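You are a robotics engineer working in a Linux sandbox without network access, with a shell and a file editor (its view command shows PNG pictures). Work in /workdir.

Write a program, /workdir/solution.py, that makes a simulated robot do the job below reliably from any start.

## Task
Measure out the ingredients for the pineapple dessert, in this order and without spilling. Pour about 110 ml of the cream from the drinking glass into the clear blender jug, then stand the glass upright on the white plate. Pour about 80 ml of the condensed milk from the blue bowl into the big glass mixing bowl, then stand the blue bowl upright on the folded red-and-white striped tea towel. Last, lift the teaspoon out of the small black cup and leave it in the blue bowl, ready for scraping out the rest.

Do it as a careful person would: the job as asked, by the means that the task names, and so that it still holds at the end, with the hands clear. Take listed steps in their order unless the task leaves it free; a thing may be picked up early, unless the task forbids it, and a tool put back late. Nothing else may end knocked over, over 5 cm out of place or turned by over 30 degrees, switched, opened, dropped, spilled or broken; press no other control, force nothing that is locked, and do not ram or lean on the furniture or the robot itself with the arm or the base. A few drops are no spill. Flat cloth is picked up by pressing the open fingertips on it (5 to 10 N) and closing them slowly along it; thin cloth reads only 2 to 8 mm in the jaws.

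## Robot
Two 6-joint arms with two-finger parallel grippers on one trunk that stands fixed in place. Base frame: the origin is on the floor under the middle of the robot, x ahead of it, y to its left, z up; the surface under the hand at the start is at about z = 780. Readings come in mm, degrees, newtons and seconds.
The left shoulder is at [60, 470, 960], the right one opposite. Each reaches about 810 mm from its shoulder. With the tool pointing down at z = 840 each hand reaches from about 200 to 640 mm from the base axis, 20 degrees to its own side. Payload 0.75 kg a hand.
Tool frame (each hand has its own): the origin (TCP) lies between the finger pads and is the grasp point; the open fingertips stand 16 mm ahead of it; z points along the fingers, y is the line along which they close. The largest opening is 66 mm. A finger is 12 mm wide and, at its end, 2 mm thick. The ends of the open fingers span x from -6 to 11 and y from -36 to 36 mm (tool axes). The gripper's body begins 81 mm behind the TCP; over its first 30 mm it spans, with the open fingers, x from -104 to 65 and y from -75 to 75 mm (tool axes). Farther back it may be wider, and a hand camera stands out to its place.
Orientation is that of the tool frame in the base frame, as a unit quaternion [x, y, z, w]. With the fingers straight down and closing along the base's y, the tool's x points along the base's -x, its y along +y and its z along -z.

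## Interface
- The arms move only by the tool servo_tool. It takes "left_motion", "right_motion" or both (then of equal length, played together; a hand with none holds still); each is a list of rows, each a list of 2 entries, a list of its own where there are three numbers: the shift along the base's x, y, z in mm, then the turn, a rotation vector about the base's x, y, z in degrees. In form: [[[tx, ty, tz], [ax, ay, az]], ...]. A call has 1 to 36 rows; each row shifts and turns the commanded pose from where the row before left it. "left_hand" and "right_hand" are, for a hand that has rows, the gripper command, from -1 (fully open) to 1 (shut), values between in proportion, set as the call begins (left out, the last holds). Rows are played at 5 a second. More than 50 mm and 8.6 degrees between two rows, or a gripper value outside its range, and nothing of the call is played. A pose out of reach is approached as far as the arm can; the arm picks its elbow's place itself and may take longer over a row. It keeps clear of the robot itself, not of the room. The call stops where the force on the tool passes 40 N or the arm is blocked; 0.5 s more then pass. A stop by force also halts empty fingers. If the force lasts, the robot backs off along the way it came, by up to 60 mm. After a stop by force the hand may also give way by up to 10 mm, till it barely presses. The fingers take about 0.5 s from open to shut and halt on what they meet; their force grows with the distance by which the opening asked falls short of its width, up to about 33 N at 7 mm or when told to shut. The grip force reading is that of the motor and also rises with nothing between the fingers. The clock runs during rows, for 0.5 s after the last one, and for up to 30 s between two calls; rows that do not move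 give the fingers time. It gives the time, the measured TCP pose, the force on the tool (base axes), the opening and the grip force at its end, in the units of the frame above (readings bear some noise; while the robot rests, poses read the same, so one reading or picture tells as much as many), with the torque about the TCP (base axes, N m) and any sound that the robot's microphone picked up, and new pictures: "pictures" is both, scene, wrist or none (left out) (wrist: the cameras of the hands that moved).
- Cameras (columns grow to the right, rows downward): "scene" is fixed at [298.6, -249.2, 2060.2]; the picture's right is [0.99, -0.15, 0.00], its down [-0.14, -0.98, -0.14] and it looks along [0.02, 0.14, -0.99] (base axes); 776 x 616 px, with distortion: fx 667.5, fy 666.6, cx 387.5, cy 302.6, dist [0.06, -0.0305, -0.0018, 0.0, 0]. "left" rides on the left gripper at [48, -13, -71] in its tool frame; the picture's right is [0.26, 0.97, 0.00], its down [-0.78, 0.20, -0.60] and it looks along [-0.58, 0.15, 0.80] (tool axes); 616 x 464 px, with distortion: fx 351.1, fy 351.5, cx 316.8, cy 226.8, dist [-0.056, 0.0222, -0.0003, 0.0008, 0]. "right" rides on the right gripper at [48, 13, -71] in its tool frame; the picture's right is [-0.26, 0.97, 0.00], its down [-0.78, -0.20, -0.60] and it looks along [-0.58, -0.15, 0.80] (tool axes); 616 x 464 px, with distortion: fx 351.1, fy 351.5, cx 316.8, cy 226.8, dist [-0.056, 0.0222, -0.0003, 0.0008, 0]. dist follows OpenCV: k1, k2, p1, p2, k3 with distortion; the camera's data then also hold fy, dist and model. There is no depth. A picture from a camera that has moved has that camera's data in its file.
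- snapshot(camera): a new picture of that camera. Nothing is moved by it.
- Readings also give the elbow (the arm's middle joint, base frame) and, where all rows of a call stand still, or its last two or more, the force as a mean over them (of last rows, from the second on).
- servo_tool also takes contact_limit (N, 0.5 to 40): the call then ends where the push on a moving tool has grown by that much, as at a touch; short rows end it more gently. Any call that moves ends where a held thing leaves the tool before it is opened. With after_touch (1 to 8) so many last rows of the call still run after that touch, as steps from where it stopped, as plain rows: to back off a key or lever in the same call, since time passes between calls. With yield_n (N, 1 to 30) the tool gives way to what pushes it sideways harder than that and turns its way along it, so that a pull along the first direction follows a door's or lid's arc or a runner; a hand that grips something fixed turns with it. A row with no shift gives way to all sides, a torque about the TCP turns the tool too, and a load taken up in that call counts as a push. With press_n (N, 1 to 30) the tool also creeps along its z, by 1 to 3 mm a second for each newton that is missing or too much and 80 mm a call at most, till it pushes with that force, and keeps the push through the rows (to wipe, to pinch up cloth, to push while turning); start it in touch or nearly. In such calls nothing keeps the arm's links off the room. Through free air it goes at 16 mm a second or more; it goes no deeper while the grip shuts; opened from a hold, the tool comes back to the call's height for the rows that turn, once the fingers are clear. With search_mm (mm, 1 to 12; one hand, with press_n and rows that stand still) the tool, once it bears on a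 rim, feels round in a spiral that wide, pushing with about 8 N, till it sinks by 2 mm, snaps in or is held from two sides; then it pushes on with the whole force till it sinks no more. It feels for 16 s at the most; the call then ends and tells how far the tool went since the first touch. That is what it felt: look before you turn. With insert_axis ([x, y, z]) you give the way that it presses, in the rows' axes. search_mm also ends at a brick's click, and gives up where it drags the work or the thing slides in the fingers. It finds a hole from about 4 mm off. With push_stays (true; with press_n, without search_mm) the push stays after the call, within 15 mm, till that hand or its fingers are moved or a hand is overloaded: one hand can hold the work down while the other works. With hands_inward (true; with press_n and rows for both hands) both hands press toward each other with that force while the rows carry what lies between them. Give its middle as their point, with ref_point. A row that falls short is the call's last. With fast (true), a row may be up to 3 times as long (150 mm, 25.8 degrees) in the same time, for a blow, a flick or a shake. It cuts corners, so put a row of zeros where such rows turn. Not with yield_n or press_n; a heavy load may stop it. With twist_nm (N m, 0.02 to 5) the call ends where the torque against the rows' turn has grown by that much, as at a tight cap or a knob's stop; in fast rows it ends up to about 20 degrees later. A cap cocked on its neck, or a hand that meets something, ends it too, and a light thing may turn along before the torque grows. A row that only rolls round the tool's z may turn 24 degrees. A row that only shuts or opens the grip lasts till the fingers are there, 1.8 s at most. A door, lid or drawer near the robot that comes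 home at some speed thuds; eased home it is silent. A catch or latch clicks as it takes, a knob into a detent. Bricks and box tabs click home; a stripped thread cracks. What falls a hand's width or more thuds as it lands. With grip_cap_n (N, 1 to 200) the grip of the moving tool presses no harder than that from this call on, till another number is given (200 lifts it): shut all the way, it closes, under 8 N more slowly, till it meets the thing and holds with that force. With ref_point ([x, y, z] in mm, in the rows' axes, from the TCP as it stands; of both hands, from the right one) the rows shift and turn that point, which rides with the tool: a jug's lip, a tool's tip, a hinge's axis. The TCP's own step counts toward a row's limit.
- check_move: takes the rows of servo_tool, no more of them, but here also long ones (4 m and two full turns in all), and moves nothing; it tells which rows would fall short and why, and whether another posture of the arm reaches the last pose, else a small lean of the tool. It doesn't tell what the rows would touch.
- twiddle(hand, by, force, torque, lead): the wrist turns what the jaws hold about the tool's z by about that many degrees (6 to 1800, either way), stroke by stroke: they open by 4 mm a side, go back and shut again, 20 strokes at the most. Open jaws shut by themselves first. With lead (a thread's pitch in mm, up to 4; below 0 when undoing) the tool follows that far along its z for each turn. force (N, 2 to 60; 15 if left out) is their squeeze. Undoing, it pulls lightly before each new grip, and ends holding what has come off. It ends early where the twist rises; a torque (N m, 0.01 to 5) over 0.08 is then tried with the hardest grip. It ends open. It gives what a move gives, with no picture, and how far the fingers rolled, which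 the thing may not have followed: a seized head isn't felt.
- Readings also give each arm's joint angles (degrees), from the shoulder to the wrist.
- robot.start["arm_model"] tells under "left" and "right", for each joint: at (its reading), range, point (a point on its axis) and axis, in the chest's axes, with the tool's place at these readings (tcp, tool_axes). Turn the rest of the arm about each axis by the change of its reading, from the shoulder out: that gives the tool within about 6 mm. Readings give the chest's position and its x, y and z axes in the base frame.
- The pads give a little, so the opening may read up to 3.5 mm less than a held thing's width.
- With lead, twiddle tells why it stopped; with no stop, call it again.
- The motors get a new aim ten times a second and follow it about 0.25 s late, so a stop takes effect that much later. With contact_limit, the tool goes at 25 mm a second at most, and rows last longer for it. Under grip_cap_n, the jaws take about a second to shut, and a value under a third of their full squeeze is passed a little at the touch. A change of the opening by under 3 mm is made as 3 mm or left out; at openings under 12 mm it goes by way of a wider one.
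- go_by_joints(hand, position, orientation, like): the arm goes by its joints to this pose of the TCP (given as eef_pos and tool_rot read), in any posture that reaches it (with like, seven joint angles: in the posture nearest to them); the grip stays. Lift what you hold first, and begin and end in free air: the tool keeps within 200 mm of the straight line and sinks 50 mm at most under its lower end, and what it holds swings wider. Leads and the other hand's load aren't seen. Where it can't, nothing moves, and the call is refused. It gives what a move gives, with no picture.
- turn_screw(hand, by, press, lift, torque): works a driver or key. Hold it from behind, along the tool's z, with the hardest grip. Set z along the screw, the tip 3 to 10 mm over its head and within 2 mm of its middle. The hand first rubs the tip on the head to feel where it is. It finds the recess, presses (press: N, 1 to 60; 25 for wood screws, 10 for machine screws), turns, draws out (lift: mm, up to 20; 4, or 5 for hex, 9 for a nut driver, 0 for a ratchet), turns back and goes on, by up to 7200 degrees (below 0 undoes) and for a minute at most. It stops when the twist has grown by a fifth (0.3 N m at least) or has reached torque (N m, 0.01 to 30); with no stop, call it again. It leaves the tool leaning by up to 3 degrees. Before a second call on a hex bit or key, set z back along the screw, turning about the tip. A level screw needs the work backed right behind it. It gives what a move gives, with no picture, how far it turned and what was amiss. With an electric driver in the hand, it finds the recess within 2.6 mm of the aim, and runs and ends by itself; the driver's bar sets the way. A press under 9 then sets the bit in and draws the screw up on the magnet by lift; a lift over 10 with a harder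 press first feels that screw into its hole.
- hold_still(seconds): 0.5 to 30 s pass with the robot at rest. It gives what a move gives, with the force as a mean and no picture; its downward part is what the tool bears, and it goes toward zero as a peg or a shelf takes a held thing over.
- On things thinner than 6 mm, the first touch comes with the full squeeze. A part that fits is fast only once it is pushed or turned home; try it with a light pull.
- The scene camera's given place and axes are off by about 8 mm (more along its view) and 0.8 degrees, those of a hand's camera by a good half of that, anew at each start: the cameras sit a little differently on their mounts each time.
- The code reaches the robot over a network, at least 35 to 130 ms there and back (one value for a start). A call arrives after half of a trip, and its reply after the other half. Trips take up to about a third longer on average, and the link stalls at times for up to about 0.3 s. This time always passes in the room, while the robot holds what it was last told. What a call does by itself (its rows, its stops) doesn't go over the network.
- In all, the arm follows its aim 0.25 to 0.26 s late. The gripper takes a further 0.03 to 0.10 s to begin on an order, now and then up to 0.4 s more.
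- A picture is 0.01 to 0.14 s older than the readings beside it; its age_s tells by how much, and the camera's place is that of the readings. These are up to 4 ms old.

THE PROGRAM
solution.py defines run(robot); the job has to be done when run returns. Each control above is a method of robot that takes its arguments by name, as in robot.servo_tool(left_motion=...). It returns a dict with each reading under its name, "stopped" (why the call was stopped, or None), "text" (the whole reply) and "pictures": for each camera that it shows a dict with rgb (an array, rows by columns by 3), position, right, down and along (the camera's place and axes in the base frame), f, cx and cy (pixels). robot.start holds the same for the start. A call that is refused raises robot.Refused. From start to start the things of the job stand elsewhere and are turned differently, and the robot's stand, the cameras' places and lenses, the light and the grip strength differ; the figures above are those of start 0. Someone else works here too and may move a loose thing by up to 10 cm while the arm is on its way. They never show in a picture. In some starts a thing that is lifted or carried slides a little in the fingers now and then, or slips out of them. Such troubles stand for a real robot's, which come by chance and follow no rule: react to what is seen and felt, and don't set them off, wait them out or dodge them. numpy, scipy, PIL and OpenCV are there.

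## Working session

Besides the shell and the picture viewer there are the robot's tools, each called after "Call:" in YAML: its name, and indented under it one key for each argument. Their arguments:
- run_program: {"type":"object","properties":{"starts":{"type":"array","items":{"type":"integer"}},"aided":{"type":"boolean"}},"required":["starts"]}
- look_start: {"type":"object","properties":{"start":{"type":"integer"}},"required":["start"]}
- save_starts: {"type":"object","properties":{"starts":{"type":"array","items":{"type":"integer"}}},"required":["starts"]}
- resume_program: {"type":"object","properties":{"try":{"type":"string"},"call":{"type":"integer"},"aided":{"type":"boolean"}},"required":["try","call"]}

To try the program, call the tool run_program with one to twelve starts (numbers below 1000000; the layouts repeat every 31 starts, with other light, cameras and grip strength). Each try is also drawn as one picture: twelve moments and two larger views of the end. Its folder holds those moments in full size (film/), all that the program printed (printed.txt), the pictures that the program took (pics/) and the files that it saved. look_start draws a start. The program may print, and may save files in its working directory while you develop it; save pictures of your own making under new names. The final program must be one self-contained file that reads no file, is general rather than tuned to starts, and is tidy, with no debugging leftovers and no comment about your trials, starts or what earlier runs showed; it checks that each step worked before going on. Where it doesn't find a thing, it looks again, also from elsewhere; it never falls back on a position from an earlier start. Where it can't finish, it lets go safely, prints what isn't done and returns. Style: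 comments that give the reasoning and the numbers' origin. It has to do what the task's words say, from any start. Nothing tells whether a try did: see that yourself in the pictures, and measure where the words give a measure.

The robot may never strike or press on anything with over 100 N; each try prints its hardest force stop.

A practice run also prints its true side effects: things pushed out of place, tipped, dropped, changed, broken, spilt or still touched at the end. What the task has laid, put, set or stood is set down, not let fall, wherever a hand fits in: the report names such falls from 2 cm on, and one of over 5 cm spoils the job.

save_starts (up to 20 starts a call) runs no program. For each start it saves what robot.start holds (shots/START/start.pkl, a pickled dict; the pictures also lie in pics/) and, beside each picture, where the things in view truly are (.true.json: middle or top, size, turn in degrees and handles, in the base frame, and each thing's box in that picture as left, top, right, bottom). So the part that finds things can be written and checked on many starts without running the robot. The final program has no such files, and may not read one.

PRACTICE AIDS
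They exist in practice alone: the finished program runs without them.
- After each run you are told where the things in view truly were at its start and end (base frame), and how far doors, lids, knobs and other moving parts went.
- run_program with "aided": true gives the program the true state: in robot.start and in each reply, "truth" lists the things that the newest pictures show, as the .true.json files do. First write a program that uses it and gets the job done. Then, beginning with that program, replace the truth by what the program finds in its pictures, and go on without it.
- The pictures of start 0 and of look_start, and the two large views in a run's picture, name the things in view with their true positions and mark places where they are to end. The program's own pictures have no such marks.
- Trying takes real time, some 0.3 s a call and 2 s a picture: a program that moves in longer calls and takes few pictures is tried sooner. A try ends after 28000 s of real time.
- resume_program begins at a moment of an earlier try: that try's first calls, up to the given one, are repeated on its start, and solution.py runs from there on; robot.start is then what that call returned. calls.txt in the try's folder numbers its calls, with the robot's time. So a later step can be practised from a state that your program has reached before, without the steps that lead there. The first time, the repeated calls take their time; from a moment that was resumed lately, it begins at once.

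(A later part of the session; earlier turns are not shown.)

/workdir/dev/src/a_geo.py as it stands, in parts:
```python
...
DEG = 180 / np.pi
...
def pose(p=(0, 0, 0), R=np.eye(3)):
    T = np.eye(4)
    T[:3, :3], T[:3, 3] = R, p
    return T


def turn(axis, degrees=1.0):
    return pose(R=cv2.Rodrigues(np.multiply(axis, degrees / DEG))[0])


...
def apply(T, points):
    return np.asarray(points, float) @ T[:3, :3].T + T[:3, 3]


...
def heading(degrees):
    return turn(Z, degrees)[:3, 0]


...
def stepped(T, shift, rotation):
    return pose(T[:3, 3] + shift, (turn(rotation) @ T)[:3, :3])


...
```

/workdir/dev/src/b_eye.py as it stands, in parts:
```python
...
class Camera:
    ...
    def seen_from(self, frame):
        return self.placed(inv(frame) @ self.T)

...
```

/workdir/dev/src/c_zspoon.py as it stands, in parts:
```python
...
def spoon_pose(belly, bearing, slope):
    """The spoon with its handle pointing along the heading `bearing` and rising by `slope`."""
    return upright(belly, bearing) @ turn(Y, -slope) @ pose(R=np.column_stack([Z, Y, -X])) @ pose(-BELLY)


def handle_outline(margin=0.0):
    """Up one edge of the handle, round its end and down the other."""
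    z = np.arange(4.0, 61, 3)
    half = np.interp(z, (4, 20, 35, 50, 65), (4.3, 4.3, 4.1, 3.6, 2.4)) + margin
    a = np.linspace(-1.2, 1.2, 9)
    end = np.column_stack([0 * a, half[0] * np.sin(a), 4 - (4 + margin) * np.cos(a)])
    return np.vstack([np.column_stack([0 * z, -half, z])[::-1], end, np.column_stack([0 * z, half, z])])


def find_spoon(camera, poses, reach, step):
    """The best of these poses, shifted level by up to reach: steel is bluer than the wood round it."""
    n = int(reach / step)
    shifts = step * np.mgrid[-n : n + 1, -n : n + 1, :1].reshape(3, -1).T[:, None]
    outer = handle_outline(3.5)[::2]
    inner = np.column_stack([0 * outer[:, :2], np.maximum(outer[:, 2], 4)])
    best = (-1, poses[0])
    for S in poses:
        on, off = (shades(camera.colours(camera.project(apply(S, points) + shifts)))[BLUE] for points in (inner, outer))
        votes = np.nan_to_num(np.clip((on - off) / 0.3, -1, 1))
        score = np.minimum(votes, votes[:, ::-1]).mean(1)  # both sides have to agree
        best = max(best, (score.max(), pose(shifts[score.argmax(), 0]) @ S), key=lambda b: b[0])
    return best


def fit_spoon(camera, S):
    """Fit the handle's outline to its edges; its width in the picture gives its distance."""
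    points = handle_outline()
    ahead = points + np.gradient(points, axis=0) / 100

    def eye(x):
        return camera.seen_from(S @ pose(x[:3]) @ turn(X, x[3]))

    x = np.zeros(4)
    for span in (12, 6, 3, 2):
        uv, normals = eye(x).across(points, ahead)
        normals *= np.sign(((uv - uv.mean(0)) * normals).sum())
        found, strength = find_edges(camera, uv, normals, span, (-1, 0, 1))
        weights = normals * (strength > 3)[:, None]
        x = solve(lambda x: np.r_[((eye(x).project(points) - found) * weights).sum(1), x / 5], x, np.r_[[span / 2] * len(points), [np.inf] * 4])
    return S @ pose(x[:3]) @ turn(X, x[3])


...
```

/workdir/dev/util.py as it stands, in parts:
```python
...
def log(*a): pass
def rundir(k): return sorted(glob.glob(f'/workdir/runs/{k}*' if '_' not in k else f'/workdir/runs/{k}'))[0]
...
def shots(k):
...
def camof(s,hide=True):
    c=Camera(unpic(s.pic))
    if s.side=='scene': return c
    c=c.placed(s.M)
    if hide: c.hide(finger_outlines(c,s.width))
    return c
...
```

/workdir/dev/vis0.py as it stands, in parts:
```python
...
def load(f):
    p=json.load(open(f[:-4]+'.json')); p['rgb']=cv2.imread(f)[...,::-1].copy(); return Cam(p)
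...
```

View /workdir/dev/s.jpg

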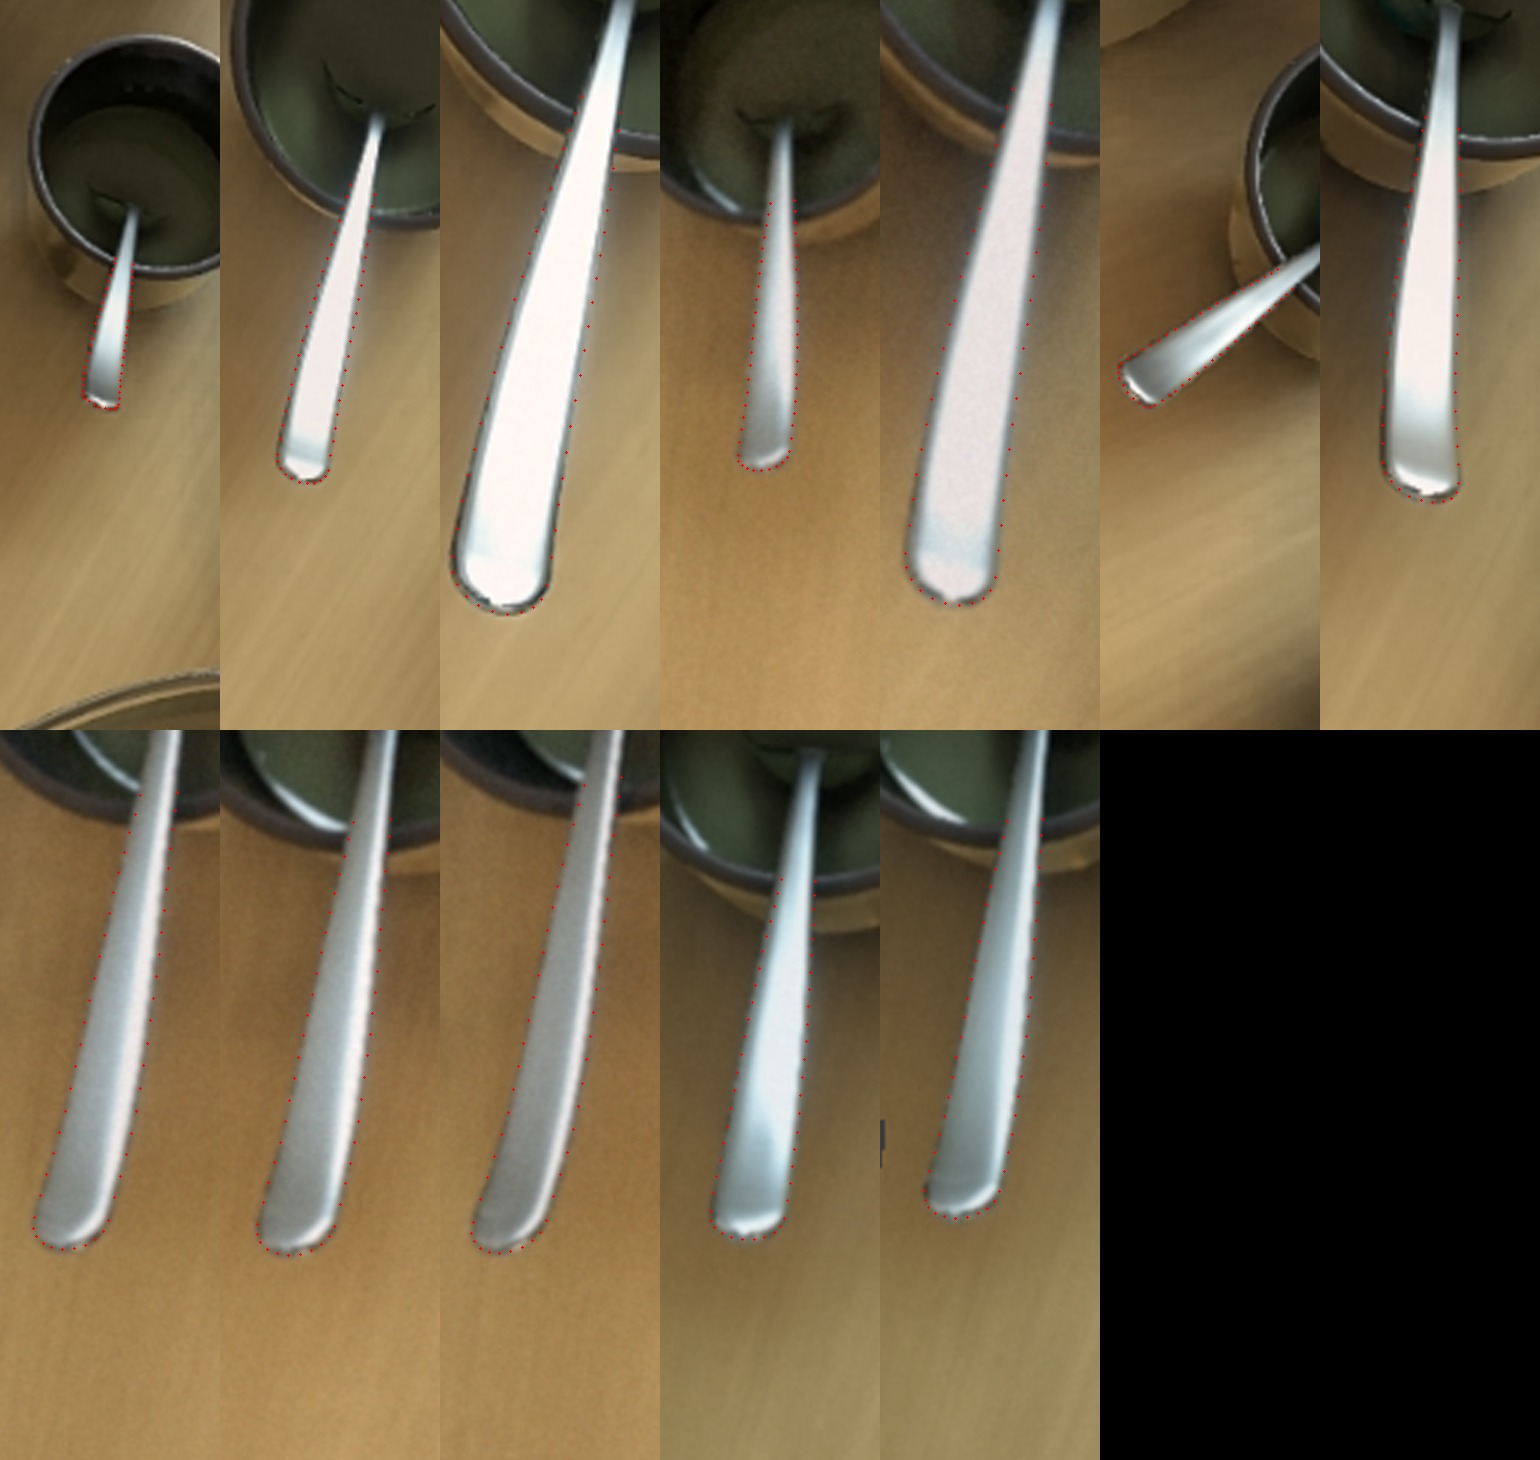

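```bash
cd /workdir/dev; python3 - <<'E'
p='src/c_zspoon.py'; s=open(p).read()
a=s.index('def handle_outline'); b=s.index('def find_spoon')
s=s[:a]+'''def handle_outline(margin=0.0):
    """Up one edge of the handle, round its end and down the other."""
    z, a = np.arange(4.0, 61, 3), np.linspace(-1.2, 1.2, 9)
    half = np.interp(z, (4, 12, 22, 35, 50, 64), (4.25, 4.35, 4.25, 3.95, 3.3, 2.4)) + margin
    y, z = np.r_[-half[::-1], half[0] * np.sin(a), half], np.r_[z[::-1], 4 - (4 + margin) * np.cos(a), z]
    return np.column_stack([np.interp(z, (0, 16, 26, 50, 64), (0, -2.5, -2.4, -0.5, 0)), y, z])  # the end curls up


def swung(S, bearing):
    """The spoon turned about the vertical through the end of its handle."""
    return stepped(S, 0, bearing * Z)


'''+s[b:]
s=s.replace("inner = np.column_stack([0 * outer[:, :2], np.maximum(outer[:, 2], 4)])","inner = np.maximum(outer * [1, 0, 1], (-9, 0, 4))")
s=s.replace("return camera.seen_from(S @ pose(x[:3]) @ turn(X, x[3]))","return camera.seen_from(pose(x[:3]) @ swung(S, x[3]))").replace("return S @ pose(x[:3]) @ turn(X, x[3])","return pose(x[:3]) @ swung(S, x[3])")
open(p,'w').write(s)
E
cat > sp3.py <<'E'
from util import *
def est(s):
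    c=camof(s).seen_from(inv(s.T)); cen=np.array(s.truth['teaspoon']['centre']); cup=cen+[6,-29,2]
    sc,S=max((find_spoon(c,[spoon_pose(cup-16*heading(b)-(51+dz)*Z,b,40) for b in range(76,117,4)],24,1.5) for dz in(-10,0,10)),key=lambda m:m[0])
    return sc,fit_spoon(c,fit_spoon(c,S))
def show(k,s,w):
    sc,S=est(s); ih=inv(s.T)@S
    P=apply(ih,[[0,0,0],[-2.5,0,16],[-2.3,0,28],[-1.5,0,38]])
    print(k,s.i,'w',w,'%.2f'%sc,'x at z=0,15: %.1f %.1f'%tuple(np.interp([0,15],P[:,2],P[:,0])),'end',P[0],'tcp in spoon',inv(ih)[:3,3],'end(base)',S[:3,3],'roll %.0f'%(ih[1,0]*DEG))
if __name__=='__main__':
  for k,i,w in (('016_start1',30,0),('016_start3',32,7.3),('016_start8',44,7.9)):
    show(k,[s for s in shots(k) if s.i==i][0],w)
  for k in sys.argv[1:]:
    LOG,NOTES=pickle.load(open(rundir(k)+'/log.pkl','rb')); SS={s.i:s for s in shots(k)}
    for i,e in enumerate(LOG):
        if e['where'].startswith('play<shut_on<pick') and 'left_motion' in e['kw'] and i in SS and any(n[0]=='spoon' for n in SS[i].notes): show(k,SS[i],e['reply']['left_width'])
E
python3 sp3.py 017_start0 017_start3
```

```text
016_start1 30 w 0 1.00 x at z=0,15: -8.0 -1.4 end [-10.8  -1.   -8.7] tcp in spoon [ 5.7  0.1 12.7] end(base) [579.  175.2 877.5] roll 2
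016_start3 32 w 7.3 1.00 x at z=0,15: 0.7 9.1 end [ -4.6  -1.5 -15.9] tcp in spoon [-3.1  1.3 16.3] end(base) [579.6 122.9 885.2] roll 1
016_start8 44 w 7.9 0.97 x at z=0,15: -5.7 0.2 end [-7.6  4.6 -5.9] tcp in spoon [ 4.5 -3.6  9. ] end(base) [574.6 118.2 874.7] roll -5
017_start0 399 w 0.0 1.00 x at z=0,15: 9.5 16.3 end [  0.5  -2.4 -22.8] tcp in spoon [-10.8  -1.8  20.1] end(base) [578.6 126.3 882.1] roll -21
017_start0 421 w 0.0 1.00 x at z=0,15: 6.4 14.1 end [ -1.4  -3.5 -21.1] tcp in spoon [-8.7  0.3 19.6] end(base) [577.9 125.8 881.9] roll -20
017_start0 442 w 0.0 1.00 x at z=0,15: 7.6 15.8 end [ -2.9  -3.  -21.3] tcp in spoon [-9.1 -0.9 19.7] end(base) [572.6 124.8 880.7] roll -22
017_start0 472 w 0.9 1.00 x at z=0,15: 8.4 16.7 end [ -1.6  -2.  -21. ] tcp in spoon [-9.2 -2.5 18.8] end(base) [569.  122.6 881.8] roll -24
017_start0 495 w 7.1 1.00 x at z=0,15: 4.5 13.1 end [ -2.2  -1.4 -18.2] tcp in spoon [-6.5  0.5 17.2] end(base) [569.6 122.9 882.8] roll -7
017_start0 522 w 0.0 1.00 x at z=0,15: 12.2 20.6 end [ -1.   -4.7 -21.1] tcp in spoon [-12.5  -2.   17.6] end(base) [579.4 123.1 882.2] roll -29
017_start0 549 w 0.0 1.00 x at z=0,15: 7.9 14.9 end [ -1.1  -1.6 -22.5] tcp in spoon [-9.2 -1.7 20.6] end(base) [578.4 122.9 880.8] roll -19
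017_start0 584 w 0.0 1.00 x at z=0,15: 7.7 15.0 end [ -0.2  -3.2 -21.6] tcp in spoon [-9.4 -1.4 19.6] end(base) [579.6 123.4 880.1] roll -23
017_start3 203 w 0.0 1.00 x at z=0,15: 17.2 22.0 end [  0.5  -5.7 -25.5] tcp in spoon [-14.7  -7.   20.5] end(base) [572.5 119.1 888.2] roll -40
017_start3 340 w 0.0 1.00 x at z=0,15: 15.1 18.7 end [  5.6  -4.4 -27.7] tcp in spoon [-12.8  -9.6  23.7] end(base) [615.6 128.6 876. ] roll -46
017_start3 365 w 0.0 1.00 x at z=0,15: 18.9 22.8 end [  1.4  -4.8 -26.6] tcp in spoon [-14.6  -9.1  20.8] end(base) [587.7 123.9 887.5] roll -41
```

```bash
cd /workdir/dev; ls ../runs/*/log.pkl | tr '\n' ' '; cat t10.py | head -40; sed -n 1,200p ../runs/017_start7/printed.txt | grep -v "travel\|spot\|down\|best" | cut -c1-170 | sed -n 1,75p
```

```text
../runs/005_start1/log.pkl ../runs/006_start1/log.pkl ../runs/007_start1/log.pkl ../runs/008_start1/log.pkl ../runs/009_start1/log.pkl ../runs/009_start2/log.pkl ../runs/010_start3/log.pkl ../runs/011_start3/log.pkl ../runs/012_start3/log.pkl ../runs/013_start3/log.pkl ../runs/014_start3/log.pkl ../runs/014_start4/log.pkl ../runs/016_start1/log.pkl ../runs/016_start3/log.pkl ../runs/016_start8/log.pkl ../runs/017_start0/log.pkl ../runs/017_start1/log.pkl ../runs/017_start12/log.pkl ../runs/017_start16/log.pkl ../runs/017_start3/log.pkl ../runs/017_start7/log.pkl from util import *
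exec(open('src/z_dbg.py').read().split('def log')[0])
for k in sys.argv[1:]:
  k,_,rng=k.partition(':'); lo,hi=map(int,rng.split('-')) if rng else (0,999)
  lean={}; inh={}; lev={}; ims=[]
  for s in shots(k):
    v=CREAM if s.side=='right' else MILK
    if not lo<=s.i<=hi: continue
    for n in s.notes:
        if n[0] in('standing','held'):
            d=n[1][0]; L=lev.get(s.side)
            if n[0]=='standing':
                r=sight_vessel(v,camof(s),d['V'],d['up'],True,(L-8,L+8) if L else (0,99))
                if min(r.rim_share,r.pool_share)>.4: lean[s.side]=turn_onto(r.up,s.T[2,:3]); lev[s.side]=r.level
                inh[s.side]=inv(v.grip())
            up=(s.T@lean[s.side])[2,:3]
            if n[0]=='held':
                g=angle(up,inh[s.side][:3,2])<22
                if not g: continue
                r=sight_vessel(v,camof(s),inh[s.side],up,False,(L-6,L+40))
                if r.pool_share>.25: inh[s.side]=r.V; lev[s.side]=r.level
            print(s.i,n[0][:4],'p',r.V[:3,3],'ax',r.V[:3,2]*DEG,'up',up*DEG,'d',(r.up-up)*DEG,'lev %.2f sh %.2f %.2f  %.1f ml'%(r.level,r.rim_share,r.pool_share,v.volume(r.level)))
#9 standing p [-44.7 -29.2 252.2] ax [ 16.9   8.3 -54.1] lev 2.35 up [ 16.9   8.3 -54.1] share 1.00 1.00 322.53
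#11 standing p [-14.7 -13.2  82.6] ax [ 19.    7.2 -53.6] lev 1.52 up [ 19.    7.2 -53.6] share 0.91 0.93 326.23
#17 standing p [-61.4  -8.5 209. ] ax [ 36.3  16.2 -41.2] lev 0.94 up [ 36.3  16.2 -41.2] share 0.61 0.38 328.80
#18 right hand out of reach, approached as far as the arm can: row 3 (row 3: the arm is stretched; short by 23.0 mm and 4.0 degrees)
#19 right hand out of reach, approached as far as the arm can: row 7 (row 7: the arm is stretched; short by 7.0 mm and 1.0 degrees)
#22 standing p [-59.4  -2.2 234.7] ax [ 22.8   7.8 -52. ] lev 1.72 up [ 22.8   7.8 -52. ] share 1.00 0.73 325.35
#27 standing p [-36.1  -1.8 200.8] ax [ 36.6   8.8 -43.2] lev 0.81 up [ 36.6   8.8 -43.2] share 0.70 0.56 329.38
#32 standing p [-46.1   7.5 207. ] ax [ 30.6  17.8 -45. ] lev 0.86 up [ 30.6  17.8 -45. ] share 0.75 0.56 329.16
#34 standing p [-187.4  -42.2  347.8] ax [ 40.8  17.5 -36.2] lev 1.06 up [ 40.8  17.5 -36.2] share 0.91 0.53 328.28
#39 standing p [-81.6 -32.  217.6] ax [ 26.2  11.1 -49.7] lev 1.96 up [ 26.2  11.1 -49.7] share 1.00 0.86 324.28
#44 standing p [-54.6  -7.2 256.6] ax [ 42.5  16.1 -34.9] lev 0.62 up [ 42.5  16.1 -34.9] share 0.72 0.51 330.26
#49 standing p [-72.3 -18.4 237.2] ax [ 24.1  10.5 -50.9] lev 1.78 up [ 24.1  10.5 -50.9] share 0.98 0.72 325.10
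#51 standing p [-69.7 -21.9 265.2] ax [ 37.3  15.9 -40.5] lev 41.96 up [ 37.3  15.9 -40.5] share 0.89 0.53 156.34
#56 standing p [-26.5  13.9 182.1] ax [ 33.3  13.9 -44.5] lev 42.98 up [ 33.3  13.9 -44.5] share 0.91 0.56 152.31
#62 standing p [-71.2  62.  158.1] ax [ 44.5   8.4 -35.1] lev 0.00 up [ 44.5   8.4 -35.1] share 0.36 0.00 333.01
#62 miss 55 133.68 [ 591.2 -260.9  869.8]
Trying again: the drinking glass is no longer where it was.
#67 right hand out of reach, approached as far as the arm can: row 24 (row 24: joint 5 at its end (1 is at the shoulder); short by 13.0 mm and 2.0 degrees)
#68 right hand out of reach, approached as far as the arm can: row 1 (row 1: joint 5 at its end (1 is at the shoulder); short by 9.0 mm and 2.0 degrees)
#72 standing p [-251.6 -144.9   91.2] ax [ 31.5  43.  -21. ] lev 0.90 up [ 31.5  43.  -21. ] share 0.67 0.28 329.00
#78 standing p [-339.7 -164.9  127.2] ax [ 43.3  23.7 -29.1] lev 2.14 up [ 43.3  23.7 -29.1] share 0.96 0.64 323.47
#79 right hand out of reach, approached as far as the arm can: row 5 (row 5: joint 6 at its end (1 is at the shoulder); short by 10.0 mm and 6.0 degrees)
#80 right hand out of reach, approached as far as the arm can: row 2 (row 2: joint 6 at its end (1 is at the shoulder); short by 8.0 mm and 2.0 degrees)
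#81 right hand out of reach, approached as far as the arm can: row 2 (row 2: joint 6 at its end (1 is at the shoulder); short by 5.0 mm and 2.0 degrees)
#82 right hand out of reach, approached as far as the arm can: row 2 (row 2: joint 6 at its end (1 is at the shoulder); short by 6.0 mm and 2.0 degrees)
#83 standing p [-410.1 -187.1  136.4] ax [ 46.   28.3 -19. ] lev 29.42 up [ 46.   28.3 -19. ] share 0.13 0.06 206.94
#84 right hand out of reach, approached as far as the arm can: row 23 (row 23: the arm is stretched; short by 12.0 mm and 2.0 degrees)
#85 right hand out of reach, approached as far as the arm can: row 2 (row 2: the arm is stretched; short by 10.0 mm and 1.0 degrees)
#87 right hand out of reach, approached as far as the arm can: row 4 (row 4: the arm is stretched; short by 11.0 mm and 1.0 degrees)
#89 standing p [-437.  -228.    44.2] ax [ 50.1  25.4 -11.5] lev 30.98 up [ 50.1  25.4 -11.5] share 0.00 0.00 200.53
#90 right hand out of reach, approached as far as the arm can: row 17 (row 17: the arm is stretched; short by 11.0 mm and 2.0 degrees)
#91 right hand out of reach, approached as far as the arm can: row 10 (row 10: the arm is stretched; short by 9.0 mm and 2.0 degrees)
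Trying again: cannot read the level in the drinking glass.
#93 right hand out of reach, approached as far as the arm can: row 3 (row 3: the arm is stretched; short by 8.0 mm and 1.0 degrees)
#94 right hand out of reach, approached as far as the arm can: row 5 (row 5: the arm is stretched; short by 9.0 mm and 1.0 degrees)
#95 right hand out of reach, approached as far as the arm can: row 8 (row 8: the arm is stretched; short by 4.0 mm and 0.0 degrees)
#102 standing p [-72.6 -75.5  55.7] ax [ 18.2  13.4 -52.7] lev 1.01 up [ 18.2  13.4 -52.7] share 0.30 0.19 328.52
#108 standing p [-113.3  -78.3   79.3] ax [ 13.6  12.1 -54.3] lev 1.10 up [ 13.6  12.1 -54.3] share 0.34 0.15 328.08
#114 standing p [-37.3 -78.8  41.2] ax [ 18.3   8.5 -53.6] lev 49.69 up [ 18.3   8.5 -53.6] share 0.34 0.03 126.08
Trying again: cannot read the level in the drinking glass.
#126 standing p [-75.3 -68.1  45.4] ax [ 12.8  16.1 -53.5] lev 0.76 up [ 12.8  16.1 -53.5] share 0.31 0.21 329.60
#132 standing p [-96.7 -49.1  38. ] ax [ 21.2  16.  -50.8] lev 40.66 up [ 21.2  16.  -50.8] share 0.57 0.52 161.49
#137 standing p [-34.9  -4.6  43. ] ax [ 26.3   8.4 -50.2] lev 43.27 up [ 26.3   8.4 -50.2] share 0.86 0.82 151.19
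#137 RESULT drinking glass 0.00 1.11
#142 STOPPED stopped in row 6 (right hand): the force on the tool passed its limit at 40 N (the readings are from after the stop); the commanded pose is now the measured 
Trying again: the right arm stopped: stopped in row 6 (right hand): the force on the tool passed its limit at 40 N (the readings are from after the stop); the commanded p
#150 standing p [-79.1 -26.3 256. ] ax [ 20.4   6.6 -53.1] lev 2.53 up [ 20.4   6.6 -53.1] share 1.00 1.00 321.77
#152 standing p [-16.7 -13.1  79.8] ax [ 18.    5.7 -54.1] lev 1.59 up [ 18.    5.7 -54.1] share 0.78 0.82 325.92
#152 RESULT drinking glass 1.11 -173.61
#157 STOPPED stopped in row 3 (right hand): the force on the tool passed its limit at 40 N (the readings are from after the stop); the commanded pose is now the measured 
Trying again: the right arm stopped: stopped in row 3 (right hand): the force on the tool passed its limit at 40 N (the readings are from after the stop); the commanded p
#165 standing p [-54.9 -51.9 199.4] ax [ 24.5  15.  -49.6] lev 1.78 up [ 24.5  15.  -49.6] share 0.95 0.73 325.07
#167 standing p [ -8.8 -32.6  37.9] ax [ 13.5   2.6 -55.6] lev 1.25 up [ 13.5   2.6 -55.6] share 0.41 0.12 327.45
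#172 right hand out of reach, approached as far as the arm can: row 19 (row 19: the arm is stretched; short by 9.0 mm and 1.0 degrees)
#173 standing p [-16.1 -21.2 259.8] ax [ 12.7   6.7 -55.5] lev 2.28 up [ 12.7   6.7 -55.5] share 0.96 0.95 322.85
#178 standing p [-13.7 -30.  125.8] ax [ 24.2  -3.7 -51.8] lev 0.93 up [ 24.2  -3.7 -51.8] share 0.64 0.54 328.87
#183 standing p [-27.   -5.3 128. ] ax [ 20.5   6.3 -53.1] lev 1.73 up [ 20.5   6.3 -53.1] share 0.94 0.95 325.32
#183 RESULT drinking glass -173.61 -173.01
#189 standing p [-16.3  43.8  30.8] ax [ 29.9  10.2 -47.8] lev 0.00 up [ 29.9  10.2 -47.8] share 0.45 0.00 333.01
#189 miss 55 12.79 [ 580.5 -309.1  833.1]
#194 standing p [-6.1 38.3 17.8] ax [ 29.4   7.8 -48.5] lev 0.00 up [ 29.4   7.8 -48.5] share 0.38 0.00 333.01
#194 miss 30 5.43 [ 576.5 -317.7  834.4]
#199 standing p [21.3 43.7 -7.7] ax [ 32.4  -0.4 -47.2] lev 0.00 up [ 32.4  -0.4 -47.2] share 0.02 0.00 333.01
Trying again: cannot make out the drinking glass.
#207 standing p [ 24.4 -41.1 204.7] ax [ 23.3  27.4 -44.6] lev 0.86 up [ 23.3  27.4 -44.6] share 0.57 0.23 329.18
#213 standing p [-18.7 -54.4 280.1] ax [ 11.7  10.3 -55.1] lev 2.43 up [ 11.7  10.3 -55.1] share 0.86 0.62 322.20
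#218 standing p [ -8.4  -7.1 118.2] ax [ 13.6  -7.6 -55.1] lev 1.19 up [ 13.6  -7.6 -55.1] share 0.63 0.47 327.69
#223 standing p [-6.7  3.1 96.7] ax [  1.9 -13.9 -55.6] lev 0.79 up [  1.9 -13.9 -55.6] share 0.86 0.55 329.48
#228 standing p [-76.4 -65.3 148.6] ax [ 32.3   3.9 -47.1] lev 1.56 up [ 32.3   3.9 -47.1] share 0.53 0.41 326.06
Trying again: no free way to grip the drinking glass.
#232 right hand out of reach, approached as far as the arm can: row 12 (row 12: joint 5 at its end (1 is at the shoulder); short by 11.0 mm and 1.0 degrees)
Trying again: no free way to grip the drinking glass.
#234 right hand out of reach, approached as far as the arm can: row 2 (row 2: joint 5 at its end (1 is at the shoulder); short by 5.0 mm and 0.0 degrees)
#235 STOPPED stopped in row 6 (right hand): the arm was blocked (forearm on something outside); the commanded pose is now the measured one
#235 right hand out of reach, approached as far as the arm can: row 6 (row 6: joint 5 at its end (1 is at the shoulder); short by 11.0 mm and 0.0 degrees)
```

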